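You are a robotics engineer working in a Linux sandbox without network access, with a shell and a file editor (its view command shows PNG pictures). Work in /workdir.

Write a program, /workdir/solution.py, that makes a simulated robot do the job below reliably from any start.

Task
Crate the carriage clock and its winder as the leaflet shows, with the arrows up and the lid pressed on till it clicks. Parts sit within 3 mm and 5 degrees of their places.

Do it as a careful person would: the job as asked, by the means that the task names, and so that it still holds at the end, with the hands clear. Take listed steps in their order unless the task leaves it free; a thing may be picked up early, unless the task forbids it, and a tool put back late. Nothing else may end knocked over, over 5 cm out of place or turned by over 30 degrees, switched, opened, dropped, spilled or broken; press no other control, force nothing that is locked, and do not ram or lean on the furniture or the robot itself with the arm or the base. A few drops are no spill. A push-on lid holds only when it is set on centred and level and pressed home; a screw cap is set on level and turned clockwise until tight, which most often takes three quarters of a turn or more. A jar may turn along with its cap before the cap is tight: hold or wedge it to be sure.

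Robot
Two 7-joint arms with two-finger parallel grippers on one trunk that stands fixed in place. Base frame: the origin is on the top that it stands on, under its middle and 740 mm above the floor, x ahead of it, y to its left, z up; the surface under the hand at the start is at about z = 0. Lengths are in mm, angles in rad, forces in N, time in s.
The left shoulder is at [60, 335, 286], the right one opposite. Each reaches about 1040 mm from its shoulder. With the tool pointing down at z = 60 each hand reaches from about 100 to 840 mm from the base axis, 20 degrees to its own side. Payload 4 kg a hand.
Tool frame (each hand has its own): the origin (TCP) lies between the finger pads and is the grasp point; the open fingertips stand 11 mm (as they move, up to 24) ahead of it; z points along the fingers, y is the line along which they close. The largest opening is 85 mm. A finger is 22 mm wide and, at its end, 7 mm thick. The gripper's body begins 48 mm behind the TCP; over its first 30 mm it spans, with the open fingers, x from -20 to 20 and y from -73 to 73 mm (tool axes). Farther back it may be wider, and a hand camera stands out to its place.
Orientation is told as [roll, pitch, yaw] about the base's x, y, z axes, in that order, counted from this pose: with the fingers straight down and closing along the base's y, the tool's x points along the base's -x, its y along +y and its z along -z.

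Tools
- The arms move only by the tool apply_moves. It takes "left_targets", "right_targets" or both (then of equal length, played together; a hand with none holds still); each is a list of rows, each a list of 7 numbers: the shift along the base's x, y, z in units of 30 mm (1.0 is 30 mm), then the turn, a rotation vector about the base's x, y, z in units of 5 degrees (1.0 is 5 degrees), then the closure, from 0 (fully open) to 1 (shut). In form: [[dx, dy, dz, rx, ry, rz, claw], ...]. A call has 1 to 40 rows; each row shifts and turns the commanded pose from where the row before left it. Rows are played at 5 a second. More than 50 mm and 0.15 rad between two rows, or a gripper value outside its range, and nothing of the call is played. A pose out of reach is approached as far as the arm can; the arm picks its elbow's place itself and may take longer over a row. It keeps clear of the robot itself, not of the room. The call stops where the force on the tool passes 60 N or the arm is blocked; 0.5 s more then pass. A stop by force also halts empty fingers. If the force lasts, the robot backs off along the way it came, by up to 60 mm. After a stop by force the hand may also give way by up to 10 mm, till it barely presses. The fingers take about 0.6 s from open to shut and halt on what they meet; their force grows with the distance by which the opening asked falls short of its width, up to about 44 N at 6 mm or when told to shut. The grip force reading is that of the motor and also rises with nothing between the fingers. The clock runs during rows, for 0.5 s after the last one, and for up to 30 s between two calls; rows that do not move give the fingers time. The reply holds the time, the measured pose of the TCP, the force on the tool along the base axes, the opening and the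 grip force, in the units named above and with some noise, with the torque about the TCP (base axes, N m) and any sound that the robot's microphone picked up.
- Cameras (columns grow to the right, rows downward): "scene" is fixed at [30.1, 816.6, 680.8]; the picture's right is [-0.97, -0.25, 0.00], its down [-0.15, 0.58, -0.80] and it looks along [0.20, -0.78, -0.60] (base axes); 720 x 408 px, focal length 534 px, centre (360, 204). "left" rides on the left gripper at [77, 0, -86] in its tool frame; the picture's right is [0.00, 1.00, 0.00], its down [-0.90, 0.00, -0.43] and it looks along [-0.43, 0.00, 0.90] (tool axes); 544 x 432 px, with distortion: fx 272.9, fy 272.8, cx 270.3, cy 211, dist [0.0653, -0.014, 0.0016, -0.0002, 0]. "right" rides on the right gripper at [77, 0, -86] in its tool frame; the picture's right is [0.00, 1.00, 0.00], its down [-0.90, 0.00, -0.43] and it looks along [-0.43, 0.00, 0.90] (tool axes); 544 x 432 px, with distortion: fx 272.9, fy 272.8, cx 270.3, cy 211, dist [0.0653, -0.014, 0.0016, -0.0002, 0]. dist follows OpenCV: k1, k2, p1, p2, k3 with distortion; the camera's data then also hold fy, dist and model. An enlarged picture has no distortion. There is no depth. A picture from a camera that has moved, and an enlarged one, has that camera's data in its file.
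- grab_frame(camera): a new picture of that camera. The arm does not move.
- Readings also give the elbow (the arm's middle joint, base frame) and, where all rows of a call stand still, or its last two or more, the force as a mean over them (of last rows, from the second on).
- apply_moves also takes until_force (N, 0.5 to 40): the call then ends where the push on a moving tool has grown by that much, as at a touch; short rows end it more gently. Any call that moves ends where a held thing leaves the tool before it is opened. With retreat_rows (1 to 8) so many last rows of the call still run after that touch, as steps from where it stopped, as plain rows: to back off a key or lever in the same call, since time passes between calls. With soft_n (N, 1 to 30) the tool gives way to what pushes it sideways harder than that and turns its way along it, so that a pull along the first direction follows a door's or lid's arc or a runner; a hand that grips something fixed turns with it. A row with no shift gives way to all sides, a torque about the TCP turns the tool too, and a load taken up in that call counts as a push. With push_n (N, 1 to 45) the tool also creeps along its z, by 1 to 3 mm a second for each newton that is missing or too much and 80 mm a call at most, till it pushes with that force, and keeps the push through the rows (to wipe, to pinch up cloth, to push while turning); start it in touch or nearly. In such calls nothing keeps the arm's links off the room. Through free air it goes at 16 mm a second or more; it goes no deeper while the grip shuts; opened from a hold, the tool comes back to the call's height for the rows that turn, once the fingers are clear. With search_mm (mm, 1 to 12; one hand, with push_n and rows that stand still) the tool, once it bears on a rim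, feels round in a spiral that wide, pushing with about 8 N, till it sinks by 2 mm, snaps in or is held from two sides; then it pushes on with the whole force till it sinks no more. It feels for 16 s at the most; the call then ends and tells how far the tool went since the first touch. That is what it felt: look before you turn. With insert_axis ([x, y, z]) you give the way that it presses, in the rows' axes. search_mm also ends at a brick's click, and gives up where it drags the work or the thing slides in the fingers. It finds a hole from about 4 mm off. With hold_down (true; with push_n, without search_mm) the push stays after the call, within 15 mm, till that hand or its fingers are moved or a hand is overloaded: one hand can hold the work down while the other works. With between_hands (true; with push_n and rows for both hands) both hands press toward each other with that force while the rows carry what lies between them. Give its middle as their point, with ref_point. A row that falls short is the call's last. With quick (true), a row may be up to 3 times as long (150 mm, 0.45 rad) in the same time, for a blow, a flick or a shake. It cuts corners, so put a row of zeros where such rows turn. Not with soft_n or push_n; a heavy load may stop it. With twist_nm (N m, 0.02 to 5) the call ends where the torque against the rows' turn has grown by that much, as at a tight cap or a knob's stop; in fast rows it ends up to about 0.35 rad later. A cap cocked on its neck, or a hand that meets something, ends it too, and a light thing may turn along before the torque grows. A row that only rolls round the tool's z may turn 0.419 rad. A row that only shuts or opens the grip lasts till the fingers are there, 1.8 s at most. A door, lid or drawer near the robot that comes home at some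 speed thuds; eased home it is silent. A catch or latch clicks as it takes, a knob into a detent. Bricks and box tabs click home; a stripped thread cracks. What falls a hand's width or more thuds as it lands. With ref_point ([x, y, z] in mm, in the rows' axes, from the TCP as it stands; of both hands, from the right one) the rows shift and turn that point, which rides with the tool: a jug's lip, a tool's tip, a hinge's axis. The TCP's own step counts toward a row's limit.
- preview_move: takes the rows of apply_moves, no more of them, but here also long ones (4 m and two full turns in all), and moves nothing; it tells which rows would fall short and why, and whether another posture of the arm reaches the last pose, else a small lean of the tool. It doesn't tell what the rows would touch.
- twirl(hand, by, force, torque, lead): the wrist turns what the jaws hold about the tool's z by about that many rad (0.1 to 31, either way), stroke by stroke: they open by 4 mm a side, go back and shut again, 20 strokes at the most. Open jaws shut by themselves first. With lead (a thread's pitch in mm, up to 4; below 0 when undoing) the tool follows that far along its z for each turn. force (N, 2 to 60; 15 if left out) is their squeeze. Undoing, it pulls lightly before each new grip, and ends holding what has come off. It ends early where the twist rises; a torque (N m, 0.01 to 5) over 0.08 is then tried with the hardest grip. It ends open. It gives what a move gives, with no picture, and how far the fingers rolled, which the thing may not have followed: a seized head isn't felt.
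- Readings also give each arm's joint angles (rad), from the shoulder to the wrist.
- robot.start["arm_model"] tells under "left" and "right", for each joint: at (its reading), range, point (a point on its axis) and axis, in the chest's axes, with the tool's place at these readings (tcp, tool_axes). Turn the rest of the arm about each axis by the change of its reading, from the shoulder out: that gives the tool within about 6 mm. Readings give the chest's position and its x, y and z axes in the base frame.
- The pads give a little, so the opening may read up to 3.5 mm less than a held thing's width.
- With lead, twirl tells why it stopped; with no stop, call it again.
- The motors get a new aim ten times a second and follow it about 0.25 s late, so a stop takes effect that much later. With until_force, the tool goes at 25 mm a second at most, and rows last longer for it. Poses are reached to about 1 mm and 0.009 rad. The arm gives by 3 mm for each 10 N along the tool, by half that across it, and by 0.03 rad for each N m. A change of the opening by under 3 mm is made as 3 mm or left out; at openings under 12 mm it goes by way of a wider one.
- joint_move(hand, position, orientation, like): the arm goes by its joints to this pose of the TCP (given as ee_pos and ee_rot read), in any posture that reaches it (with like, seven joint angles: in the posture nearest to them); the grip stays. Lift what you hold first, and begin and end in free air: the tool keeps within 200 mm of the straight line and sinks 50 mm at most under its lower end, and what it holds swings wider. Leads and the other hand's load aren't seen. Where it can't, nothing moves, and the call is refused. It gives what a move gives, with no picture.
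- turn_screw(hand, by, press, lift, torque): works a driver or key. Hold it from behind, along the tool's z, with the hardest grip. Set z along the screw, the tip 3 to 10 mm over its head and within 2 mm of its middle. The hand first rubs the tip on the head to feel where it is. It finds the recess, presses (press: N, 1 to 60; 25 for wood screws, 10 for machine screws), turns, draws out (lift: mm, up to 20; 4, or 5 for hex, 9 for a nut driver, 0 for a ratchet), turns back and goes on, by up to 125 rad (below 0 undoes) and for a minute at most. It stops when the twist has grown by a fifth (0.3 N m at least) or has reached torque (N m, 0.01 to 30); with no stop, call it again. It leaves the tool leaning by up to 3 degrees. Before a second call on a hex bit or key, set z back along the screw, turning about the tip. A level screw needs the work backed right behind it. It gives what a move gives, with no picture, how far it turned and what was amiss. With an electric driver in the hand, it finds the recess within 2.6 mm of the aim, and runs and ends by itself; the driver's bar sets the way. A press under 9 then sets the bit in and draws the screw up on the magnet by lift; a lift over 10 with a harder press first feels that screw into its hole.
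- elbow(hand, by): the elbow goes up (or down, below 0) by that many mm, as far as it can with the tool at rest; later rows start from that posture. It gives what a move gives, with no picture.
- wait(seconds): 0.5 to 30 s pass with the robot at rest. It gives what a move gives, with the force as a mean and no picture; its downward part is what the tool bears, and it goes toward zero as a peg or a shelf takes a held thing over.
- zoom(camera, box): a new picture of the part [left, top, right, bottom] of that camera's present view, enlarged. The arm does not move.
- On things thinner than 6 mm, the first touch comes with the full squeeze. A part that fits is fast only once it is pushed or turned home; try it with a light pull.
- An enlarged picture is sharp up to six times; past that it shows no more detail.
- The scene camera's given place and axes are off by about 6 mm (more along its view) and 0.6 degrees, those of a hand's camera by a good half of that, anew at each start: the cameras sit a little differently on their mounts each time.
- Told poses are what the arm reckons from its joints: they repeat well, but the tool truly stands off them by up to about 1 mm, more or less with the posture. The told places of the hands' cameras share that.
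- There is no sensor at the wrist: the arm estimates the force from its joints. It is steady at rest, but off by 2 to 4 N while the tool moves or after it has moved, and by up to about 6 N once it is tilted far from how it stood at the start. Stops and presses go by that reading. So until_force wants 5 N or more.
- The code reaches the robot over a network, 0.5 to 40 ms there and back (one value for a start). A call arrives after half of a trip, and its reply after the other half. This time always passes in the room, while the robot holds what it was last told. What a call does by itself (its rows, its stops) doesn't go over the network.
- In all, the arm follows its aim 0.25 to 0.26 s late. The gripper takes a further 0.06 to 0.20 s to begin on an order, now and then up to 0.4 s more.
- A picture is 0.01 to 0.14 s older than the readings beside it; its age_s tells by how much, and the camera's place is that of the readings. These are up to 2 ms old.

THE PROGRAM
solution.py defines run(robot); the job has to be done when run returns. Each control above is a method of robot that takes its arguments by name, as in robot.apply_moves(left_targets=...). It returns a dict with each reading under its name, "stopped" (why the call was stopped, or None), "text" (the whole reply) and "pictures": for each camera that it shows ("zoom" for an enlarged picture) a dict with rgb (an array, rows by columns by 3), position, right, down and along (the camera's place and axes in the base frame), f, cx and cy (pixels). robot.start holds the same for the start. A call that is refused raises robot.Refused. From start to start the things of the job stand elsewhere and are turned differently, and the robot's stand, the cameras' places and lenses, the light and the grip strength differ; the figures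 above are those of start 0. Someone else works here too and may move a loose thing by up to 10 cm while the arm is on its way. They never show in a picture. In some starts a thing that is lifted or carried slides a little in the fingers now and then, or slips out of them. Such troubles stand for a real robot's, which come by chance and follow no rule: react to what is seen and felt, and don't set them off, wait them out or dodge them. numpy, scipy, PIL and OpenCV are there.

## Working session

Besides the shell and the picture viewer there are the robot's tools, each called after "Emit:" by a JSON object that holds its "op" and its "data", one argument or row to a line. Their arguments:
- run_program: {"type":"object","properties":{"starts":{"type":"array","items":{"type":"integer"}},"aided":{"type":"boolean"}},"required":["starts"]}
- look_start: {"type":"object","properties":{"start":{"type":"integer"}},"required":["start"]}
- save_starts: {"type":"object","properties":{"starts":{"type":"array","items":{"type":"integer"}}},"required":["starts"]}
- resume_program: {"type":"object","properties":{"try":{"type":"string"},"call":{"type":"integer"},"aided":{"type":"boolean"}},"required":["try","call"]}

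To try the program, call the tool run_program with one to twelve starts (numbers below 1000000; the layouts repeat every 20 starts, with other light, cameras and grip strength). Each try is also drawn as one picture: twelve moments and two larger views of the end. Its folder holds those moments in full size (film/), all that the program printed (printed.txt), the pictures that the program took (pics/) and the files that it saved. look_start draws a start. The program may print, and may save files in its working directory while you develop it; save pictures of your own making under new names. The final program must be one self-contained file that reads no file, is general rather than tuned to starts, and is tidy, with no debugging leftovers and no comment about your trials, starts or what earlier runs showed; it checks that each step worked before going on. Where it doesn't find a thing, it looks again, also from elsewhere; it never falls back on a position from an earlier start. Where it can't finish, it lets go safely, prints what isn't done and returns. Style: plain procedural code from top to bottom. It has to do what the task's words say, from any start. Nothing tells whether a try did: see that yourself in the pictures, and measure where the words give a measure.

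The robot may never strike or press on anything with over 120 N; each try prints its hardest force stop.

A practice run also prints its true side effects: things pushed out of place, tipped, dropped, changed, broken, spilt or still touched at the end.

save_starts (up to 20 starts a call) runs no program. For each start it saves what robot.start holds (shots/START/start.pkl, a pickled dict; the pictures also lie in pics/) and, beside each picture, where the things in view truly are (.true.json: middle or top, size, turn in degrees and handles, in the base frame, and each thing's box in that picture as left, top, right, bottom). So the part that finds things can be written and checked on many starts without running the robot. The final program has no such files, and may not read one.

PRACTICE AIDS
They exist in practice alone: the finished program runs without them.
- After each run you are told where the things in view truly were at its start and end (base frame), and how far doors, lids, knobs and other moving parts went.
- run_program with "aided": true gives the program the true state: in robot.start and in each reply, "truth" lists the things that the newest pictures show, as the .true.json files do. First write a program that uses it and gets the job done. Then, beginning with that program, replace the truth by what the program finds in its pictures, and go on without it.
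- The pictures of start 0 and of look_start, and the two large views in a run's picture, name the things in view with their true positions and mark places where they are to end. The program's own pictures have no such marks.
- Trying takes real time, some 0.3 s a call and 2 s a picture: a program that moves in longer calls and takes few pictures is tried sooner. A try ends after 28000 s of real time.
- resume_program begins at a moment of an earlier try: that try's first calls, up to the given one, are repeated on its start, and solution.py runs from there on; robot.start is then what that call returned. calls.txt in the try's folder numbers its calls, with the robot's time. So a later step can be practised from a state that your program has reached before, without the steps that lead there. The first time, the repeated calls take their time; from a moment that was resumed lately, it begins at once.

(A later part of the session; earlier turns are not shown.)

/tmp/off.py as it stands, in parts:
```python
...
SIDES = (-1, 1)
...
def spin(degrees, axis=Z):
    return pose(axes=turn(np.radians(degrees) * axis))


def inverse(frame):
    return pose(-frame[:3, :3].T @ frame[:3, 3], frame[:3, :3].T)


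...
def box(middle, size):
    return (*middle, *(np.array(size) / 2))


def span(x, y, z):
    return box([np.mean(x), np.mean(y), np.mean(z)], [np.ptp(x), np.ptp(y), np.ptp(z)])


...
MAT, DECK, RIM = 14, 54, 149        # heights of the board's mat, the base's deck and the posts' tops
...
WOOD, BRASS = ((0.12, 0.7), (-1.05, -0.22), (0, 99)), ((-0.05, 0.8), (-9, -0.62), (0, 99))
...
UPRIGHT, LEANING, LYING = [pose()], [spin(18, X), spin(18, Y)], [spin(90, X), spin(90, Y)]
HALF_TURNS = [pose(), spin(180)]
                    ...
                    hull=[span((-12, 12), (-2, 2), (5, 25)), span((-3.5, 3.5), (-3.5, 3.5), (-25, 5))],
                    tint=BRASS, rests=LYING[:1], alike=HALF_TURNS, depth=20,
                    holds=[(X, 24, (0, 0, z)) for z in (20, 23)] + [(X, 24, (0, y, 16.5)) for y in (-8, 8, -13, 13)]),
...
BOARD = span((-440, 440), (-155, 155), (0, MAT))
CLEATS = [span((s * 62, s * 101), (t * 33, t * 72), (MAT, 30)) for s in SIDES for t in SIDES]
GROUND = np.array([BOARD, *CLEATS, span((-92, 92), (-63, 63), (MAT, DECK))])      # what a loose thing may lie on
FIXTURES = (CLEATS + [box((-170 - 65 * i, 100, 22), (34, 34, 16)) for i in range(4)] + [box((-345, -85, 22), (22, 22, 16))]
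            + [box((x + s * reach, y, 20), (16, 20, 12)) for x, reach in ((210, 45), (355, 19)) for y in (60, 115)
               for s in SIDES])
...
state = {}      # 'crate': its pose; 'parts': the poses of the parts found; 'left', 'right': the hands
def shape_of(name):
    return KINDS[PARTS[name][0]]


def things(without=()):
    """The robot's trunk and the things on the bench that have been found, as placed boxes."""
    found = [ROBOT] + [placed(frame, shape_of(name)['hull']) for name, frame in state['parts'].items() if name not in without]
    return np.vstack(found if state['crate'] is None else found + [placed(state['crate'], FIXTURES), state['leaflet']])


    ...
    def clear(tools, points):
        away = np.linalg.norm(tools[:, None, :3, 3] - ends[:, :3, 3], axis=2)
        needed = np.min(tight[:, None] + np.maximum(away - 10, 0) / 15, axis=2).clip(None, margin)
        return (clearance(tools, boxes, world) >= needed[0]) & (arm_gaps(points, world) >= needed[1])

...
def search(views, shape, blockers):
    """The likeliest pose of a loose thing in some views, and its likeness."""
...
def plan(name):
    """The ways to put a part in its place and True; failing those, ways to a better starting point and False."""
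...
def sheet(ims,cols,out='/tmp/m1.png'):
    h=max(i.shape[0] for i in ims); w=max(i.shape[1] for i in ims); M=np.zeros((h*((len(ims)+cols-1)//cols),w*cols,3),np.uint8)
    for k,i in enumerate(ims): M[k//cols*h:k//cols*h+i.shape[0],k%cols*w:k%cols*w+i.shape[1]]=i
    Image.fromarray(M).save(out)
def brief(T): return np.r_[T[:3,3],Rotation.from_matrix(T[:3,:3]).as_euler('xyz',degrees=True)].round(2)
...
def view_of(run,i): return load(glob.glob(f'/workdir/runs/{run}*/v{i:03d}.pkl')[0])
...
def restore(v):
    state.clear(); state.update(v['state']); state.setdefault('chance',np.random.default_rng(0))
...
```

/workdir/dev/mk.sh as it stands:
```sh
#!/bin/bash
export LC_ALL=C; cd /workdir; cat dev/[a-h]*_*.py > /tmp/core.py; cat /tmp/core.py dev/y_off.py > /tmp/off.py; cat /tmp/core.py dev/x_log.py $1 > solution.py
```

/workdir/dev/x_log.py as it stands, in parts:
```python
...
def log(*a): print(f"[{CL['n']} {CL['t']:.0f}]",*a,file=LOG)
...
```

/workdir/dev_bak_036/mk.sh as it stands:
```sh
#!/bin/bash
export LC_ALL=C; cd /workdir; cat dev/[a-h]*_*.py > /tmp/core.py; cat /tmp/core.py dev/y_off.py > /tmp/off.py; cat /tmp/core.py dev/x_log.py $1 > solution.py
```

Emit:
{"op": "run_program", "data": {
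  "starts": [105,108,112,116,101,104],
  "aided": true
}}

```text
start 105: the program ran to its end; ended at 467 s after 284 calls; force stops 0; side effects: none; picture: runs/038_start105/film.png
truly, at the start (base frame, mm): foam bed middle [273.0, 256.0, 29.0], turned 50.0 degrees; carriage clock middle [329.0, 538.0, 20.0], turned -13.0 degrees; clock winder middle [200.0, 375.0, 43.0], turned -90.0 degrees; foam cap middle [95.0, 165.0, 20.0], turned 128.0 degrees; corner post middle [385.0, 200.0, 78.0], turned -90.0 degrees; corner post middle [385.0, 265.0, 78.0], turned -90.0 degrees; corner post middle [385.0, 330.0, 78.0], turned -90.0 degrees; corner post middle [385.0, 395.0, 78.0], turned -90.0 degrees; long panel middle [400.0, -180.0, 61.0], turned -90.0 degrees; short panel middle [400.0, -325.0, 61.0], turned -90.0 degrees; long panel middle [345.0, -180.0, 61.0], turned -90.0 degrees; short panel middle [345.0, -325.0, 61.0], turned -90.0 degrees; crate lid middle [214.0, -331.0, 31.0], turned -64.0 degrees; crate leaflet middle [556.0, 33.0, 133.0], turned -91.0 degrees; crate base middle [285.0, 30.0, 37.0], turned -90.0 degrees; crate job board middle [285.0, 30.0, 15.0], turned -90.0 degrees
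truly, at the end (base frame, mm): foam bed middle [285.0, 30.0, 69.0], turned -90.0 degrees; carriage clock middle [329.0, 538.0, 20.0], turned -13.0 degrees; clock winder middle [223.0, 374.0, 28.0], turned -99.0 degrees; foam cap middle [95.0, 165.0, 20.0], turned 128.0 degrees; corner post middle [371.0, 138.0, 74.0], turned -90.0 degrees; corner post middle [385.0, 265.0, 78.0], turned -90.0 degrees; corner post middle [242.0, -42.0, 90.0], turned 180.0 degrees; corner post middle [385.0, 395.0, 78.0], turned -90.0 degrees; short panel middle [400.0, -325.0, 61.0], turned -90.0 degrees; long panel middle [345.0, -180.0, 61.0], turned -90.0 degrees; short panel middle [345.0, -325.0, 61.0], turned -90.0 degrees; crate lid middle [214.0, -331.0, 31.0], turned -64.0 degrees; orange t-shirt middle [271.0, -570.0, 32.0], its own corners (two of the hem, then the upper outer ends) [[186.0, -585.0, 2.0], [263.0, -567.0, 1.0], [319.0, -669.0, 1.0], [214.0, -497.0, 1.0]], the middle of its top edge [361.0, -598.0, 2.0], 20% lying open; towel middle [272.0, 686.0, 21.0], its own corners [[236.0, 659.0, 3.0], [321.0, 583.0, 3.0], [300.0, 843.0, 5.0], [138.0, 687.0, 4.0]], 29% lying open
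The clock is crated and the lid is on.
! bed:l bed:p winder:l winder:s winder:s winder:s winder:s winder:s GAVEUP-winder ! p1:l GAVEUP-post 1 ! p3:l p3:p t 467 pics 96 cpu 46

start 108: the program ran to its end; ended at 685 s after 431 calls; force stops 0; side effects: none; picture: runs/038_start108/film.png
truly, at the start (base frame, mm): foam bed middle [329.0, 259.0, 29.0], turned 93.0 degrees; carriage clock middle [307.0, 450.0, 50.0], turned 103.0 degrees; clock winder middle [250.0, 425.0, 43.0], turned -90.0 degrees; foam cap middle [169.0, 233.0, 23.0], turned -146.0 degrees; corner post middle [435.0, 250.0, 78.0], turned -90.0 degrees; corner post middle [435.0, 315.0, 78.0], turned -90.0 degrees; corner post middle [435.0, 380.0, 78.0], turned -90.0 degrees; corner post middle [435.0, 445.0, 78.0], turned -90.0 degrees; long panel middle [450.0, -130.0, 61.0], turned -90.0 degrees; short panel middle [450.0, -275.0, 61.0], turned -90.0 degrees; long panel middle [395.0, -130.0, 61.0], turned -90.0 degrees; short panel middle [395.0, -275.0, 61.0], turned -90.0 degrees; crate lid middle [219.0, -193.0, 31.0], turned -174.0 degrees; crate leaflet middle [614.0, 3.0, 133.0], turned -90.0 degrees; crate base middle [335.0, 80.0, 37.0], turned -90.0 degrees; crate job board middle [335.0, 80.0, 15.0], turned -90.0 degrees
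truly, at the end (base frame, mm): foam bed middle [335.0, 80.0, 69.0], turned -90.0 degrees; carriage clock middle [307.0, 450.0, 50.0], turned 103.0 degrees; clock winder middle [311.0, 287.0, 17.0], turned -89.0 degrees; foam cap middle [168.0, 233.0, 23.0], turned -146.0 degrees; corner post middle [378.0, 8.0, 90.0], turned -90.0 degrees; corner post middle [435.0, 315.0, 78.0], turned -90.0 degrees; corner post middle [292.0, 8.0, 90.0], turned -90.0 degrees; corner post middle [435.0, 445.0, 78.0], turned -90.0 degrees; long panel middle [450.0, -130.0, 61.0], turned -90.0 degrees; long panel middle [395.0, -130.0, 61.0], turned -90.0 degrees; short panel middle [395.0, -275.0, 61.0], turned -90.0 degrees; crate lid middle [219.0, -193.0, 31.0], turned -174.0 degrees; orange t-shirt middle [321.0, -521.0, 32.0], its own corners (two of the hem, then the upper outer ends) [[236.0, -535.0, 2.0], [313.0, -517.0, 1.0], [369.0, -619.0, 1.0], [264.0, -447.0, 1.0]], the middle of its top edge [411.0, -549.0, 2.0], 20% lying open; towel middle [322.0, 736.0, 21.0], its own corners [[286.0, 709.0, 3.0], [372.0, 631.0, 3.0], [351.0, 892.0, 5.0], [188.0, 737.0, 4.0]], 30% lying open
The clock is crated and the lid is on.
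! bed:l bed:p ! winder:l GAVEUP-winder ! p1:l p1:l p1:l p1:p ! p3:l p3:p t 685 pics 142 cpu 53

start 112: the program ran to its end; ended at 675 s after 415 calls; force stops 0; side effects: none; picture: runs/038_start112/film.png
truly, at the start (base frame, mm): foam bed middle [329.0, 155.0, 29.0], turned 150.0 degrees; carriage clock middle [389.0, 397.0, 50.0], turned 5.0 degrees; clock winder middle [250.0, 325.0, 43.0], turned -90.0 degrees; foam cap middle [184.0, 188.0, 26.0], turned 16.0 degrees; corner post middle [435.0, 150.0, 78.0], turned -90.0 degrees; corner post middle [435.0, 215.0, 78.0], turned -90.0 degrees; corner post middle [435.0, 280.0, 78.0], turned -90.0 degrees; corner post middle [435.0, 345.0, 78.0], turned -90.0 degrees; long panel middle [450.0, -230.0, 61.0], turned -90.0 degrees; short panel middle [450.0, -375.0, 61.0], turned -90.0 degrees; long panel middle [395.0, -230.0, 61.0], turned -90.0 degrees; short panel middle [395.0, -375.0, 61.0], turned -90.0 degrees; crate lid middle [268.0, -306.0, 31.0], turned -168.0 degrees; crate base middle [335.0, -20.0, 37.0], turned -90.0 degrees; crate leaflet middle [615.0, -20.0, 133.0], turned -90.0 degrees; crate job board middle [335.0, -20.0, 15.0], turned -90.0 degrees
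truly, at the end (base frame, mm): foam bed middle [335.0, -20.0, 69.0], turned -90.0 degrees; carriage clock middle [389.0, 397.0, 50.0], turned 5.0 degrees; clock winder middle [280.0, 189.0, 39.0], turned -90.0 degrees; foam cap middle [184.0, 188.0, 26.0], turned 16.0 degrees; corner post middle [378.0, -92.0, 90.0], turned 90.0 degrees; corner post middle [435.0, 215.0, 78.0], turned -90.0 degrees; corner post middle [292.0, -92.0, 90.0], turned -90.0 degrees; corner post middle [435.0, 345.0, 78.0], turned -90.0 degrees; long panel middle [450.0, -230.0, 61.0], turned -90.0 degrees; long panel middle [395.0, -230.0, 61.0], turned -90.0 degrees; short panel middle [395.0, -375.0, 61.0], turned -90.0 degrees; crate lid middle [268.0, -306.0, 31.0], turned -168.0 degrees; orange t-shirt middle [321.0, -620.0, 32.0], its own corners (two of the hem, then the upper outer ends) [[236.0, -635.0, 2.0], [313.0, -617.0, 1.0], [369.0, -719.0, 1.0], [264.0, -547.0, 1.0]], the middle of its top edge [411.0, -648.0, 2.0], 20% lying open; towel middle [322.0, 636.0, 21.0], its own corners [[286.0, 609.0, 3.0], [371.0, 531.0, 3.0], [350.0, 793.0, 5.0], [188.0, 637.0, 4.0]], 30% lying open
The clock is crated and the lid is on.
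! bed:l bed:l bed:p ! winder:l GAVEUP-winder ! p1:l p1:a p1:l p1:l p1:p ! p3:l p3:p t 675 pics 132 cpu 47

start 116: the program ran to its end; ended at 613 s after 405 calls; force stops 0; side effects: none; picture: runs/038_start116/film.png
truly, at the start (base frame, mm): foam bed middle [314.0, 161.0, 29.0], turned -17.0 degrees; carriage clock middle [487.0, 286.0, 50.0], turned -112.0 degrees; clock winder middle [250.0, 325.0, 43.0], turned -90.0 degrees; foam cap middle [185.0, -97.0, 26.0], turned -155.0 degrees; corner post middle [435.0, 150.0, 78.0], turned -90.0 degrees; corner post middle [435.0, 215.0, 78.0], turned -90.0 degrees; corner post middle [435.0, 280.0, 78.0], turned -90.0 degrees; corner post middle [435.0, 345.0, 78.0], turned -90.0 degrees; long panel middle [450.0, -230.0, 61.0], turned -90.0 degrees; short panel middle [450.0, -375.0, 61.0], turned -90.0 degrees; long panel middle [395.0, -230.0, 61.0], turned -90.0 degrees; short panel middle [395.0, -375.0, 61.0], turned -90.0 degrees; crate lid middle [230.0, -304.0, 31.0], turned 175.0 degrees; crate leaflet middle [613.0, -1.0, 133.0], turned -90.0 degrees; crate base middle [335.0, -20.0, 37.0], turned -90.0 degrees; crate job board middle [335.0, -20.0, 15.0], turned -90.0 degrees
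truly, at the end (base frame, mm): foam bed middle [335.0, -20.0, 69.0], turned -90.0 degrees; carriage clock middle [487.0, 286.0, 50.0], turned -112.0 degrees; clock winder middle [294.0, 265.0, 17.0], turned -100.0 degrees; foam cap middle [185.0, -97.0, 26.0], turned -155.0 degrees; corner post middle [378.0, -92.0, 90.0], turned -90.0 degrees; corner post middle [435.0, 215.0, 78.0], turned -90.0 degrees; corner post middle [292.0, -92.0, 90.0], turned 180.0 degrees; corner post middle [435.0, 345.0, 78.0], turned -90.0 degrees; long panel middle [450.0, -230.0, 61.0], turned -90.0 degrees; short panel middle [450.0, -375.0, 61.0], turned -90.0 degrees; long panel middle [395.0, -230.0, 61.0], turned -90.0 degrees; short panel middle [395.0, -375.0, 61.0], turned -90.0 degrees; crate lid middle [230.0, -304.0, 31.0], turned 175.0 degrees; orange t-shirt middle [321.0, -621.0, 32.0], its own corners (two of the hem, then the upper outer ends) [[236.0, -635.0, 2.0], [313.0, -617.0, 1.0], [369.0, -719.0, 1.0], [264.0, -547.0, 1.0]], the middle of its top edge [411.0, -649.0, 2.0], 20% lying open
The clock is crated and the lid is on.
! bed:l bed:p ! winder:l GAVEUP-winder ! p1:l p1:p ! p3:l p3:l p3:p t 613 pics 134 cpu 50

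start 101: the program ran to its end; ended at 598 s after 401 calls; force stops 0; side effects: none; picture: runs/038_start101/film.png
truly, at the start (base frame, mm): foam bed middle [306.0, -12.0, 29.0], turned -125.0 degrees; carriage clock middle [431.0, 213.0, 50.0], turned -34.0 degrees; clock winder middle [250.0, 125.0, 43.0], turned -90.0 degrees; foam cap middle [148.0, -35.0, 20.0], turned -34.0 degrees; corner post middle [435.0, -50.0, 78.0], turned -90.0 degrees; corner post middle [435.0, 15.0, 78.0], turned -90.0 degrees; corner post middle [435.0, 80.0, 78.0], turned -90.0 degrees; corner post middle [435.0, 145.0, 78.0], turned -90.0 degrees; long panel middle [450.0, -430.0, 61.0], turned -90.0 degrees; short panel middle [450.0, -575.0, 61.0], turned -90.0 degrees; long panel middle [395.0, -430.0, 61.0], turned -90.0 degrees; short panel middle [395.0, -575.0, 61.0], turned -90.0 degrees; crate lid middle [218.0, -487.0, 31.0], turned 48.0 degrees; crate leaflet middle [614.0, -219.0, 133.0], turned -89.0 degrees; crate base middle [335.0, -220.0, 37.0], turned -90.0 degrees; crate job board middle [335.0, -220.0, 15.0], turned -90.0 degrees
truly, at the end (base frame, mm): foam bed middle [335.0, -221.0, 69.0], turned -90.0 degrees; carriage clock middle [431.0, 213.0, 50.0], turned -34.0 degrees; clock winder middle [280.0, -12.0, 39.0], turned -90.0 degrees; foam cap middle [148.0, -35.0, 20.0], turned -34.0 degrees; corner post middle [378.0, -292.0, 90.0], turned -90.0 degrees; corner post middle [435.0, 15.0, 78.0], turned -90.0 degrees; corner post middle [292.0, -292.0, 90.0], turned -90.0 degrees; corner post middle [435.0, 145.0, 78.0], turned -90.0 degrees; long panel middle [450.0, -430.0, 61.0], turned -90.0 degrees; short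 panel middle [450.0, -575.0, 61.0], turned -90.0 degrees; long panel middle [395.0, -430.0, 61.0], turned -90.0 degrees; short panel middle [395.0, -575.0, 61.0], turned -90.0 degrees; crate lid middle [218.0, -487.0, 31.0], turned 48.0 degrees; towel middle [322.0, 436.0, 21.0], its own corners [[286.0, 409.0, 3.0], [371.0, 331.0, 3.0], [350.0, 593.0, 5.0], [188.0, 437.0, 4.0]], 30% lying open; orange t-shirt middle [321.0, -820.0, 32.0], its own corners (two of the hem, then the upper outer ends) [[236.0, -835.0, 2.0], [313.0, -817.0, 1.0], [369.0, -919.0, 1.0], [264.0, -747.0, 1.0]], the middle of its top edge [411.0, -848.0, 2.0], 20% lying open
The clock is crated and the lid is on.
! bed:l bed:p ! winder:l GAVEUP-winder ! p1:l p1:l p1:l p1:p ! p3:l p3:p t 598 pics 133 cpu 48

start 104: the program ran to its end; ended at 611 s after 394 calls; force stops 0; side effects: none; picture: runs/038_start104/film.png
truly, at the start (base frame, mm): foam bed middle [340.0, 290.0, 29.0], turned -90.0 degrees; carriage clock middle [334.0, 393.0, 50.0], turned 157.0 degrees; clock winder middle [250.0, 425.0, 43.0], turned -90.0 degrees; foam cap middle [208.0, 203.0, 26.0], turned -97.0 degrees; corner post middle [435.0, 250.0, 78.0], turned -90.0 degrees; corner post middle [435.0, 315.0, 78.0], turned -90.0 degrees; corner post middle [435.0, 380.0, 78.0], turned -90.0 degrees; corner post middle [435.0, 445.0, 78.0], turned -90.0 degrees; long panel middle [450.0, -130.0, 61.0], turned -90.0 degrees; short panel middle [450.0, -275.0, 61.0], turned -90.0 degrees; long panel middle [395.0, -130.0, 61.0], turned -90.0 degrees; short panel middle [395.0, -275.0, 61.0], turned -90.0 degrees; crate lid middle [281.0, -294.0, 31.0], turned -86.0 degrees; crate base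 middle [335.0, 80.0, 37.0], turned -90.0 degrees; crate job board middle [335.0, 80.0, 15.0], turned -90.0 degrees; crate leaflet middle [608.0, 88.0, 133.0], turned -89.0 degrees
truly, at the end (base frame, mm): foam bed middle [335.0, 79.0, 69.0], turned -90.0 degrees; carriage clock middle [334.0, 393.0, 50.0], turned 157.0 degrees; clock winder middle [297.0, 263.0, 17.0], turned -160.0 degrees; foam cap middle [208.0, 203.0, 26.0], turned -97.0 degrees; corner post middle [378.0, 8.0, 90.0], turned -90.0 degrees; corner post middle [435.0, 315.0, 78.0], turned -90.0 degrees; corner post middle [292.0, 8.0, 90.0], turned -90.0 degrees; corner post middle [435.0, 445.0, 78.0], turned -90.0 degrees; long panel middle [450.0, -130.0, 61.0], turned -90.0 degrees; short panel middle [450.0, -275.0, 61.0], turned -90.0 degrees; long panel middle [395.0, -130.0, 61.0], turned -90.0 degrees; short panel middle [395.0, -275.0, 61.0], turned -90.0 degrees; crate lid middle [281.0, -294.0, 31.0], turned -86.0 degrees; orange t-shirt middle [321.0, -521.0, 32.0], its own corners (two of the hem, then the upper outer ends) [[236.0, -535.0, 2.0], [313.0, -517.0, 1.0], [369.0, -619.0, 1.0], [264.0, -447.0, 1.0]], the middle of its top edge [411.0, -549.0, 2.0], 20% lying open; towel middle [322.0, 736.0, 21.0], its own corners [[286.0, 709.0, 3.0], [372.0, 631.0, 3.0], [351.0, 892.0, 5.0], [188.0, 737.0, 4.0]], 30% lying open
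The clock is crated and the lid is on.
! bed:l bed:l bed:p ! winder:l winder:s winder:s winder:s winder:s winder:s GAVEUP-winder ! p1:l p1:a p1:l p1:l p1:p ! p3:l p3:p t 611 pics 120 cpu 44
```

```bash
cd /workdir; dev/lg 038_start105 "plan winder" 32 1 | cut -c1-170; for s in 108 112 116 104; do echo; dev/lg 038_start$s "DROP winder" 200 | grep -v "travel FAILED" | head -9 | cut -c1-150; done
```

```text
[86 166] plan winder n 10 final True left w 24 o 46.0 slant 30/30 goal [47 0 89 0 0 0.] 
[87 170] joint r [376.3 88.8 214.8] F [1.3, 1.1, -0.1] o 66.0 
[88 173] joint r [584.7 -137.8 277.7] F [1.4, 0.0, -0.8] o 66.0 
[89 174] apply l [-526.3 -136.5 277.8] F [0.2, -1.7, -0.7] o 46.4 
[90 177] joint l [-388.5 -44.3 243.6] F [-0.2, -0.3, -0.3] o 46.4 
[91 180] joint l [-104 50.2 165.2] F [-0.1, -0.8, 0.0] o 46.4 
[92 182] joint l [47.7 7.2 159.9] F [0.5, -0.1, 0.3] o 46.4 
[95 182] fit #19 see_site v[28, 29, 30] sup 0.93 n 242 d [1.21 0.14] [-0.11 -1.11 -0.47 -0.11 -0.08 0.05] 
[96 184] joint l [-263.6 -48.7 184.9] F [0.1, -0.7, 0.2] o 46.4 
[97 186] joint l [-345.1 -50.2 123.6] F [1.1, -2.1, 0.6] o 46.4 
[98 186] refit #20 see_part v[31] sup [0.99] n 88 d [0.8 0.5] [-345.7 -85.4 42.7 -0.4 0.1 0.1] 
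[99 187] apply l [-346.1 -61.7 102.7] F [-0.1, -1.1, 2.0] o 46.4 
[100 188] apply l [-344.4 -61.5 102.1] F [0.0, -0.9, 1.6] o 46.4 
[101 189] apply l [-346.3 -62 103.3] F [-0.5, -0.8, 0.7] o 46.4 
[102 190] apply l [-346.3 -61.5 103.5] F [-0.6, -1.4, 0.5] o 46.4 
[103 191] apply l [-345.4 -61.8 103.4] F [-0.7, -0.9, 0.8] o 46.4 
[104 191] refit #21 see_part v[32] sup [1.0] n 88 d [0.5 0.2] [-345.8 -85.8 42.6 -0.5 0.1 0.3] 
[105 194] apply l [-345 -77.8 75.2] F [0.3, -1.0, 1.0] o 46.4 {'until_force': 12} 
[106 195] apply l [-345.1 -77.8 75.3] F [0.4, -0.7, 1.4] o 24.0 
[107 196] apply l [-346.3 -77.6 110.8] F [0.2, -0.7, -2.3] o 14.4 STOP ['stopped in row 5 (left hand): the held thing left the tool; the commanded pose is now the measure
[108 197] apply l [-346.3 -77.6 110.8] F [0.2, -0.7, -2.6] o 32.4 
[109 198] apply l [-345.9 -54.8 150.3] F [-0.3, -1.4, -0.8] o 32.4 
[109 198] pick -> False 
[109 198] move_part winder ==> lost 
[110 200] joint l [-347.6 -59.4 182.] F [-0.1, -0.1, -0.9] o 32.4 
[112 202] joint l [-321.6 -76.4 181.5] F [-2.4, 0.8, 0.1] o 32.4 
[113 202] refit #22 inspect v[33, 34] UNSEEN sup [0.1, 0.15, 0.17, 0.41] n 176 d [0 0.] [-345.8 -85.8 42.6 -0.5 0.1 0.3] 
[113 202] inspect -> False 
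[115 205] joint l [-323.9 -23.2 235.2] F [-1.0, -2.9, -0.5] o 32.4 
[116 207] joint l [-341.2 -88 184.7] F [0.7, -0.4, 1.2] o 32.4 
[117 207] search (24, 7, 50) v[35, 36] 0.20 [-343.74 -63.66 25.3 106.13 -6.12 174.2] 
[117 207] inspect -> False 

[97 170] DROP winder [-207.36 -55.4 101.13 -0.63 -0.23 0.58]
[103 177] move_part winder ==> lost 
[107 183] refit #26 inspect v[33, 34] UNSEEN sup [0.15, 0.16, 0.31, 0.21] n 139 d [0 0.] [46.6 0.5 79 -0 -0.1 0.2] 
[107 183] inspect -> False 
[111 192] search (24, 7, 50) v[35, 36] 0.00 [80.06 -334.44 0 0 0 90.12] 
[111 192] inspect -> False 
[113 195] search (24, 7, 50) v[37] -0.00 [-365.63 -48.36 22.4 78.72 -1.2 78.66] 
[115 197] search (24, 7, 50) v[38] 0.14 [-359.09 -30.94 22.41 82.46 4.12 87.45] 
[117 200] search (24, 7, 50) v[39] 0.22 [-356.2 -39.28 24.5 79.52 1.75 114.13] 

[123 230] DROP winder [-208.61 -54.32 100.51 0.92 -1.45 -0.1]
[129 238] move_part winder ==> lost 
[133 245] refit #38 inspect v[42, 43] UNSEEN sup [0.17, 0.3, 0.33, 0.45] n 139 d [0 0.] [45.7 1.3 79 -0.2 -0.1 -0.1] 
[133 245] inspect -> False 
[137 257] search (24, 7, 50) v[44, 45] -0.00 [86.32 43.37 53.38 87.98 0.91 -84.09] 
[137 257] inspect -> False 
[139 260] search (24, 7, 50) v[46] -0.19 [84.83 -43.52 61.07 83.13 0.09 2.51] 
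[141 262] search (24, 7, 50) v[47] -0.10 [-224.97 -64.21 22.71 97.27 8.46 -54.64] 
[143 264] search (24, 7, 50) v[48] 0.00 [-74.49 -59.45 57.93 88.5 -3.08 176.58] 

[98 146] DROP winder [-286.04 -70.09 94.62 0.45 0.31 0.29]
[103 154] move_part winder ==> lost 
[107 161] refit #23 inspect v[34, 35] UNSEEN sup [0.12, 0.31, 0.32, 0.1] n 139 d [0 0.] [47.7 0.6 79.1 0 0.3 0.3] 
[107 161] inspect -> False 
[111 172] search (24, 7, 50) v[36, 37] 0.00 [-19.9 -334.9 0 0 0 90.02] 
[111 172] inspect -> False 
[114 176] search (24, 7, 50) v[38] 0.00 [-19.9 -334.9 0 0 0 90.02] 
[116 178] search (24, 7, 50) v[39] 0.10 [-299.03 -74.72 23.02 103.35 6.28 -70.65] 
[118 180] search (24, 7, 50) v[40] 0.00 [-19.9 -334.9 0 0 0 90.02] 

[135 207] DROP winder [-206.87 -55 100.54 -0.01 0.87 0.01]
[141 215] move_part winder ==> lost 
[145 221] refit #50 inspect v[43, 44] UNSEEN sup [0.18, 0.21, 0.22, 0.26] n 139 d [0 0.] [48.3 0.5 79 0.2 0 0.5] 
[145 221] inspect -> False 
[149 230] search (24, 7, 50) v[45, 46] 0.00 [-149.27 -37.5 20.12 99.33 5.34 -124.6] 
[149 230] inspect -> False 
[151 234] search (24, 7, 50) v[47] 0.53 [-177.21 -37.48 20.38 86.38 -11.51 110.66] 
[155 242] search (24, 7, 50) v[48, 49] 0.49 [-181.5 -38.98 15.6 90.28 3.77 110.35] 
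[155 242] inspect -> True 
```

```bash
cd /workdir && for s in 105 108 112 116 104; do echo; dev/lg 038_start$s "winder ==> lost" 400 | sed '/plan post 1/,$d' | grep "search\|plan\|inspect ->" | grep -v " -\?0.0[0-9] \[" | head -12 | cut -c1-150; done; cat > /tmp/t1.py <<'E'
exec(open('/tmp/off.py').read())
L=[('038_start105',35),('038_start105',36),('038_start108',37),('038_start108',39),('038_start116',39),('038_start112',47)]
ims=[np.clip(view_of(r,i)['rgb'],0,255).astype(np.uint8) for r,i in L]
sheet([cv2.resize(i,(476,378)) for i in ims],3)
E
python /tmp/t1.py
```

```text
[113 202] inspect -> False 
[117 207] search (24, 7, 50) v[35, 36] 0.20 [-343.74 -63.66 25.3 106.13 -6.12 174.2] 
[117 207] inspect -> False 
[119 210] search (24, 7, 50) v[37] 0.67 [-342.25 -63.23 18.54 87.89 -4.47 177.31] 
[123 221] search (24, 7, 50) v[38, 39] 0.35 [-344.64 -63.86 19.26 85.54 3.65 172.48] 
[123 221] inspect -> True 
[123 221] plan winder n 0 final False 
[127 232] inspect -> True 
[127 232] plan winder n 0 final False 
[131 238] inspect -> True 
[131 238] plan winder n 0 final False 
[135 244] inspect -> True 

[107 183] inspect -> False 
[111 192] inspect -> False 
[115 197] search (24, 7, 50) v[38] 0.14 [-359.09 -30.94 22.41 82.46 4.12 87.45] 
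[117 200] search (24, 7, 50) v[39] 0.22 [-356.2 -39.28 24.5 79.52 1.75 114.13] 
[121 206] search (24, 7, 50) v[41] -0.25 [578.95 2.22 7.29 92.95 -3.66 102.26] 
[127 216] search (24, 7, 50) v[44] 0.40 [-350.85 -20.58 22.3 80.87 -1.07 10.03] 
[142 243] inspect -> False 
[146 248] search (24, 7, 50) v[52] -0.21 [-221.58 -66.32 21.14 93.26 8.56 -49.64] 
[157 264] search (24, 7, 50) v[57] 0.23 [-347.69 -1.08 20.91 87 -9.73 -16.59] 
[163 274] search (24, 7, 50) v[59] -0.20 [636.73 71.1 6.34 91.46 -9.64 88.49] 
[173 294] inspect -> False 
[186 312] search (24, 7, 50) v[69] 0.38 [-356.12 -35.21 20.07 85.14 2.22 -90.] 

[133 245] inspect -> False 
[137 257] inspect -> False 
[139 260] search (24, 7, 50) v[46] -0.19 [84.83 -43.52 61.07 83.13 0.09 2.51] 
[141 262] search (24, 7, 50) v[47] -0.10 [-224.97 -64.21 22.71 97.27 8.46 -54.64] 
[145 267] search (24, 7, 50) v[49] -0.13 [578.17 5.92 3.94 90 4.8 -76.17] 
[147 274] search (24, 7, 50) v[50] 0.43 [78.58 27.37 62.24 99.41 5.08 166.78] 
[152 284] inspect -> False 
[162 300] search (24, 7, 50) v[57] 0.33 [71.06 48.83 60.44 86.56 12.74 69.04] 
[164 304] search (24, 7, 50) v[58] 0.13 [563.38 15.5 6.35 93.14 7.14 -1.54] 
[168 309] search (24, 7, 50) v[60] 0.46 [-407.82 46.02 24.12 77.32 -0.37 0.64] 
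[176 326] inspect -> False 
[181 335] search (24, 7, 50) v[64] -0.15 [-222.78 -65.6 22.26 96.43 6.86 -50.52] 

[107 161] inspect -> False 
[111 172] inspect -> False 
[116 178] search (24, 7, 50) v[39] 0.10 [-299.03 -74.72 23.02 103.35 6.28 -70.65] 
[125 192] search (24, 7, 50) v[43] 0.21 [-286.56 125.82 22.65 82.72 7.69 -24.02] 
[129 197] search (24, 7, 50) v[45] 0.38 [-293.49 138.78 24.73 77.59 -1.05 144.35] 
[134 205] search (24, 7, 50) v[47] 0.30 [560.34 -32.11 6.16 95.61 -0.19 -88.34] 
[149 232] inspect -> False 
[152 237] search (24, 7, 50) v[52] 0.23 [578.64 -12.78 4.94 87.74 -0.95 -106.62] 
[158 249] search (24, 7, 50) v[53] 0.21 [531.94 -27.95 6.44 86.59 -6.48 146.33] 
[166 261] search (24, 7, 50) v[57] -0.16 [565.56 -3.7 4.82 89.36 -3.7 113.8] 
[171 269] search (24, 7, 50) v[59] 0.28 [-301.2 137.12 23.14 78.78 0.4 78.14] 
[176 276] search (24, 7, 50) v[61] 0.29 [559.84 -32.06 6.18 95.48 -0.48 -88.24] 

[145 221] inspect -> False 
[149 230] inspect -> False 
[151 234] search (24, 7, 50) v[47] 0.53 [-177.21 -37.48 20.38 86.38 -11.51 110.66] 
[155 242] search (24, 7, 50) v[48, 49] 0.49 [-181.5 -38.98 15.6 90.28 3.77 110.35] 
[155 242] inspect -> True 
[155 242] plan winder n 0 final False 
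[159 249] inspect -> True 
[159 249] plan winder n 0 final False 
[163 257] inspect -> True 
[163 257] plan winder n 0 final False 
[167 264] inspect -> True 
[167 264] plan winder n 0 final False 
```

View /tmp/m1.png

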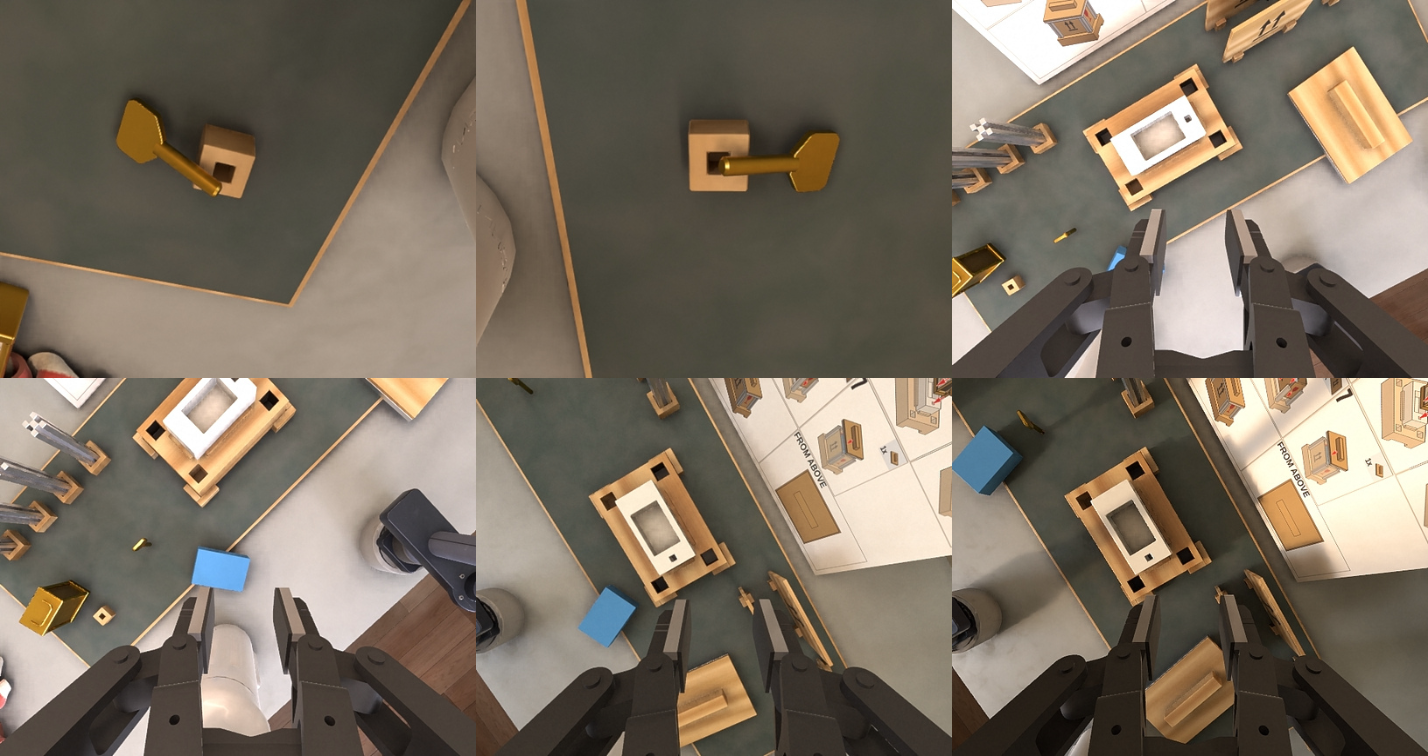

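```bash
cd /workdir && python - <<'E'
def sub(f,a,b):
    s=open(f).read(); assert s.count(a)==1,(f,a,s.count(a)); open(f,'w').write(s.replace(a,b))
sub('dev/c_parts.py',"tint=BRASS, rests=LYING[:1], alike=HALF_TURNS, depth=20,","tint=BRASS, rests=LYING[:1] + UPRIGHT + [spin(110, X)], alike=HALF_TURNS, depth=20,")
sub('dev/c_parts.py',"""CLEATS = [span((s * 62, s * 101), (t * 33, t * 72), (MAT, 30)) for s in SIDES for t in SIDES]
GROUND = np.array([BOARD, *CLEATS, span((-92, 92), (-63, 63), (MAT, DECK))])      # what a loose thing may lie on
FIXTURES = (CLEATS + [box((-170 - 65 * i, 100, 22), (34, 34, 16)) for i in range(4)] + [box((-345, -85, 22), (22, 22, 16))]
""","""BLOCKS = [span((s * 62, s * 101), (t * 33, t * 72), (MAT, 30)) for s in SIDES for t in SIDES] + [box((-345, -85, 22), (22, 22, 16))]
GROUND = [BOARD, *BLOCKS, span((-92, 92), (-63, 63), (MAT, DECK))]      # what a loose thing may lie on
FIXTURES = (BLOCKS + [box((-170 - 65 * i, 100, 22), (34, 34, 16)) for i in range(4)]
""")
E
bash dev/mk.sh; cat > /tmp/t1.py <<'E'
exec(open('/tmp/off.py').read())
_f=fit; S=[]
def fit(*a,**k):
    r=_f(*a,**k); S.append(round(float(r[1]),2)); return r
for run,ids,name in (('038_start105',(33,34),'winder'),('038_start105',(35,36),'winder'),('038_start105',(38,39),'winder'),('038_start105',(37,),'winder'),('038_start104',(48,49),'winder'),('038_start104',(47,),'winder'),('037_start85',(40,41),'winder'),('037_start85',(45,46),'winder'),('038_start108',(39,),'winder'),('038_start112',(47,),'winder')):
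    V=[view_of(run,i) for i in ids]; restore(V[-1]); t=time.time(); S.clear()
    f,s=search(V,shape_of(name),things([name])); r=str(S)
    if len(ids)>1 and s>.2:
        state['parts'][name]=f; o,fin=plan(name); r+=f' plan {len(o)} {fin}'
    print(run,ids,name,round(s,2),brief(inverse(state['crate'])@f),r,f'{time.time()-t:.1f}s')
E
python /tmp/t1.py;  dev/lg 038_start105 "DROP post 1" 200 | grep -v "travel FAILED" | head -12 | cut -c1-150
```

```text
038_start105 (33, 34) winder 0.34 [-345.5   -61.95   27.8   115.59    2.67  169.66] [0.66, 0.89, 0.81] plan 0 False 1.6s
038_start105 (35, 36) winder 0.36 [-344.97  -61.53   28.41  117.66   -0.41  170.72] [0.58, 0.86, 0.82] plan 0 False 1.3s
038_start105 (38, 39) winder 0.43 [-344.99  -61.78   27.83  113.4    -2.41  170.52] [0.65, 0.68, 0.75] plan 0 False 1.2s
038_start105 (37,) winder 0.62 [-344.64  -63.59   31.43   93.58    4.98  177.92] [0.99, 0.97, 0.25] 0.7s
038_start104 (48, 49) winder 0.47 [-181.68  -38.96   15.13   89.07    2.77  108.57] [0.76, 0.69, 0.68] plan 0 False 1.3s
038_start104 (47,) winder 0.46 [-177.98  -37.1    19.01   85.18    0.05  107.36] [0.83, 0.6, 0.66] 1.1s
037_start85 (40, 41) winder 0.22 [-204.56  -80.39   22.48   97.7     0.01  -31.87] [0.65, 0.82, 0.67] plan 1 False 1.2s
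037_start85 (45, 46) winder 0.38 [-208.04  -79.96   17.24   88.9     3.62  -24.41] [0.72, 0.39, 0.62] plan 1 False 1.2s
038_start108 (39,) winder 0.67 [-353.7   -50.81   40.73  -22.76   -3.07 -167.5 ] [0.71, 1.0, 0.73] 0.7s
038_start112 (47,) winder 0.56 [-207.21  -52.6    40.51    2.71   -6.95 -157.85] [0.69, 0.92, 0.6] 0.6s
[157 273] DROP post 1 [-108.84 86.18 124.7 -0.08 -0.15 0.31]
[162 280] move_part post 1 ==> lost 
[166 288] refit #41 inspect v[54, 55] UNSEEN sup [0.12, 0.28, 0.28, 0.23] n 491 d [0 0.] [71.6 42.4 113.5 -0.1 0.1 -0.] 
[166 288] inspect -> False 
[172 295] search (20, 20, 119) v[56, 57] 0.02 [-75.79 72.65 113.84 -10.28 6.58 -82.95] 1.6s
[172 295] inspect -> False 1.8s
[174 300] search (20, 20, 119) v[58] 0.00 [-92.03 144.6 75.23 16.67 3.66 -13.92] 
[176 302] search (20, 20, 119) v[59] 0.94 [-120.34 91.8 74.56 10.7 -4.98 90.01] 
[180 308] search (20, 20, 119) v[60, 61] 0.19 [-109.04 86.83 75.44 0.21 0.79 -88.9] 1.6s
[180 308] inspect -> False 1.7s
[182 313] search (20, 20, 119) v[62] 0.00 [-95.24 168.67 61.62 0.88 19.91 -102.98] 1.0s
[184 316] search (20, 20, 119) v[63] 0.55 [-116.78 88.42 74.1 -6.9 1.51 -87.96] 
```

```bash
cd /workdir && cat > /tmp/t4.py <<'E'
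exec(open('/tmp/off.py').read())
import re
from multiprocessing import Pool
jobs=[]
for d in sorted(glob.glob('runs/03[78]*')):
    n={}
    for l in open(d+'/log.txt'):
        m=re.search(r'search \((\d+), (\d+), (\d+)\) v\[(\d+), (\d+)\]',l)
        if m and m.group(1) in('20','24'):
            k=m.group(1); n[k]=n.get(k,0)+1
            if n[k]<=5: jobs.append((d.split('/')[1],k,(int(m.group(4)),int(m.group(5)))))
_f=fit; S=[]
def fit(*a,**k):
    r=_f(*a,**k); S.append(r); return r
def job(j):
    run,k,ids=j; V=[view_of(run,i) for i in ids]; restore(V[-1]); S.clear()
    txt=open(f'runs/{run}/log.txt').read(); name='winder' if k=='24' else re.findall(r'plan (post \d)',txt[:txt.index(f'v[{ids[0]}, {ids[1]}]')])[-1]
    f,s=search(V,shape_of(name),things([name])); r=[x for x in S if x[0] is f]; sup=r[0][1] if r else 0
    return f"{run[2:3]}{run[9:]} {ids[0]} {name[:6]} sc {s-2*max(sup-.8,0):.2f} sup {sup:.2f} n {r[0][2] if r else 0} {brief(inverse(state['crate'])@f).round().astype(int).tolist()}"
print(*[l for l in Pool(2).map(job,jobs) if 'sup 0.00' not in l],sep='\n')
E
python /tmp/t4.py
```

```text
782 134 post 3 sc 0.00 sup 0.40 n 189 [-572, 64, 11, 92, 6, 9]
782 147 post 3 sc 0.07 sup 0.90 n 431 [-289, 99, 77, -1, 8, -1]
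785 40 winder sc 0.22 sup 0.67 n 124 [-205, -80, 22, 98, 0, -32]
785 45 winder sc 0.38 sup 0.72 n 219 [-208, -80, 17, 89, 4, -24]
785 137 post 1 sc 0.23 sup 0.97 n 248 [-69, 130, 39, 92, 2, 3]
785 140 post 1 sc 0.35 sup 0.80 n 332 [-75, 132, 33, 98, -4, -2]
785 176 post 3 sc 0.00 sup 0.39 n 186 [174, -146, 75, 14, -6, 178]
785 187 post 3 sc 0.35 sup 0.79 n 394 [-160, 45, 75, 0, 0, 91]
788 415 post 1 sc 0.23 sup 0.94 n 306 [-72, 134, 35, 81, 1, 175]
788 418 post 1 sc 0.49 sup 0.84 n 226 [-77, 130, 38, 87, 1, -180]
788 454 post 3 sc 0.00 sup 0.48 n 141 [165, 51, 76, 2, -11, 102]
788 459 post 3 sc 0.38 sup 0.85 n 390 [-159, 46, 74, 0, 0, -1]
788 502 post 4 sc 0.37 sup 0.95 n 367 [-114, 8, 75, 1, -1, 109]
792 808 post 1 sc 0.00 sup 0.35 n 521 [78, 7, 62, 87, 7, -5]
792 812 post 1 sc 0.30 sup 0.73 n 403 [-79, 131, 34, 88, 1, 180]
792 844 post 2 sc 0.00 sup 0.52 n 489 [-71, 44, 111, -2, -1, -91]
792 858 post 2 sc 0.00 sup 0.31 n 480 [-703, 12, 12, 92, 5, 1]
792 872 post 2 sc 0.00 sup 0.34 n 650 [-687, 20, 12, 86, 4, 177]
793 89 post 1 sc 0.42 sup 0.99 n 322 [-180, 100, 78, 9, 0, -90]
796 772 post 1 sc 0.22 sup 0.92 n 295 [-74, 137, 37, 78, -2, 176]
796 776 post 1 sc 0.43 sup 0.94 n 320 [-81, 136, 28, 95, 0, 0]
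796 814 post 3 sc 0.48 sup 0.82 n 330 [-238, 61, 22, 88, -7, -101]
8101 36 winder sc 0.00 sup 0.83 n 42 [216, 114, 41, 0, 11, -164]
8101 51 winder sc 0.13 sup 0.78 n 102 [-436, 65, 42, -2, 14, -140]
8101 82 post 1 sc 0.19 sup 0.90 n 343 [-77, 131, 40, 87, 0, -179]
8101 116 post 3 sc 0.00 sup 0.40 n 188 [-54, 166, 34, 81, -7, 115]
8101 122 post 3 sc 0.13 sup 0.91 n 507 [-170, 50, 73, 0, 0, 178]
8104 45 winder sc 0.00 sup 0.82 n 46 [207, 114, 38, -7, 10, -170]
8104 48 winder sc 0.47 sup 0.76 n 207 [-182, -39, 15, 89, 3, 109]
8104 66 post 1 sc 0.16 sup 0.69 n 247 [-58, 109, 68, 84, -10, -177]
8104 71 post 1 sc 0.34 sup 0.71 n 191 [-85, 131, 42, 89, 4, 179]
8104 106 post 3 sc 0.00 sup 0.44 n 364 [201, 57, 37, 79, 6, -90]
8104 109 post 3 sc 0.38 sup 0.93 n 556 [-171, 47, 74, 0, 0, -179]
8105 35 winder sc 0.32 sup 0.82 n 248 [-345, -62, 28, 118, 0, 171]
8105 38 winder sc 0.43 sup 0.75 n 191 [-345, -62, 28, 113, -2, 171]
8105 56 post 1 sc 0.00 sup 0.55 n 142 [-79, 67, 115, -7, 6, -85]
8105 60 post 1 sc 0.20 sup 0.74 n 361 [-109, 87, 75, 0, 1, -89]
8105 64 post 1 sc 0.14 sup 0.75 n 396 [-109, 86, 75, 0, 0, 1]
8105 76 post 3 sc -0.00 sup 0.55 n 66 [-51, -62, 113, -3, 7, -9]
8105 85 post 3 sc 0.06 sup 0.95 n 400 [-208, 65, 73, 0, 0, -89]
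8108 49 winder sc 0.17 sup 0.83 n 69 [-373, -8, 40, -14, 2, 20]
8108 62 winder sc 0.01 sup 0.77 n 47 [-366, -18, 22, 81, 5, 99]
8108 83 post 1 sc 0.21 sup 0.98 n 260 [-84, 135, 31, 80, -2, 174]
8108 86 post 1 sc 0.38 sup 0.94 n 387 [-87, 133, 25, 90, 1, -180]
8108 120 post 3 sc 0.00 sup 0.25 n 279 [111, 45, 110, -14, 11, -92]
8108 131 post 3 sc 0.19 sup 0.90 n 484 [-170, 50, 74, 0, 0, 178]
8112 44 winder sc -0.00 sup 0.98 n 43 [149, 114, 43, 0, 7, -160]
8112 51 winder sc -0.00 sup 0.53 n 17 [153, 114, 40, -4, 5, -125]
8112 61 winder sc 0.00 sup 0.69 n 42 [-428, 48, 22, 91, 4, 5]
8112 82 post 1 sc 0.15 sup 0.82 n 242 [-70, 123, 42, 99, -3, -7]
8112 117 post 3 sc 0.00 sup 0.29 n 244 [-19, -41, 114, 2, -1, -34]
8112 121 post 3 sc 0.36 sup 0.93 n 568 [-169, 50, 73, 0, 0, -178]
8116 50 winder sc 0.09 sup 0.76 n 111 [-284, 128, 40, 10, 1, 68]
8116 65 winder sc 0.00 sup 0.45 n 236 [549, -19, 9, 82, 2, -21]
8116 88 post 1 sc 0.00 sup 0.19 n 518 [42, -40, 112, 5, -1, -177]
8116 92 post 1 sc 0.10 sup 0.91 n 358 [-134, 91, 73, 0, 0, 0]
8116 112 post 3 sc 0.00 sup 0.43 n 323 [200, 60, 34, 79, 1, -88]
8116 116 post 3 sc 0.42 sup 0.97 n 302 [-244, 11, 27, 93, 2, 0]
```

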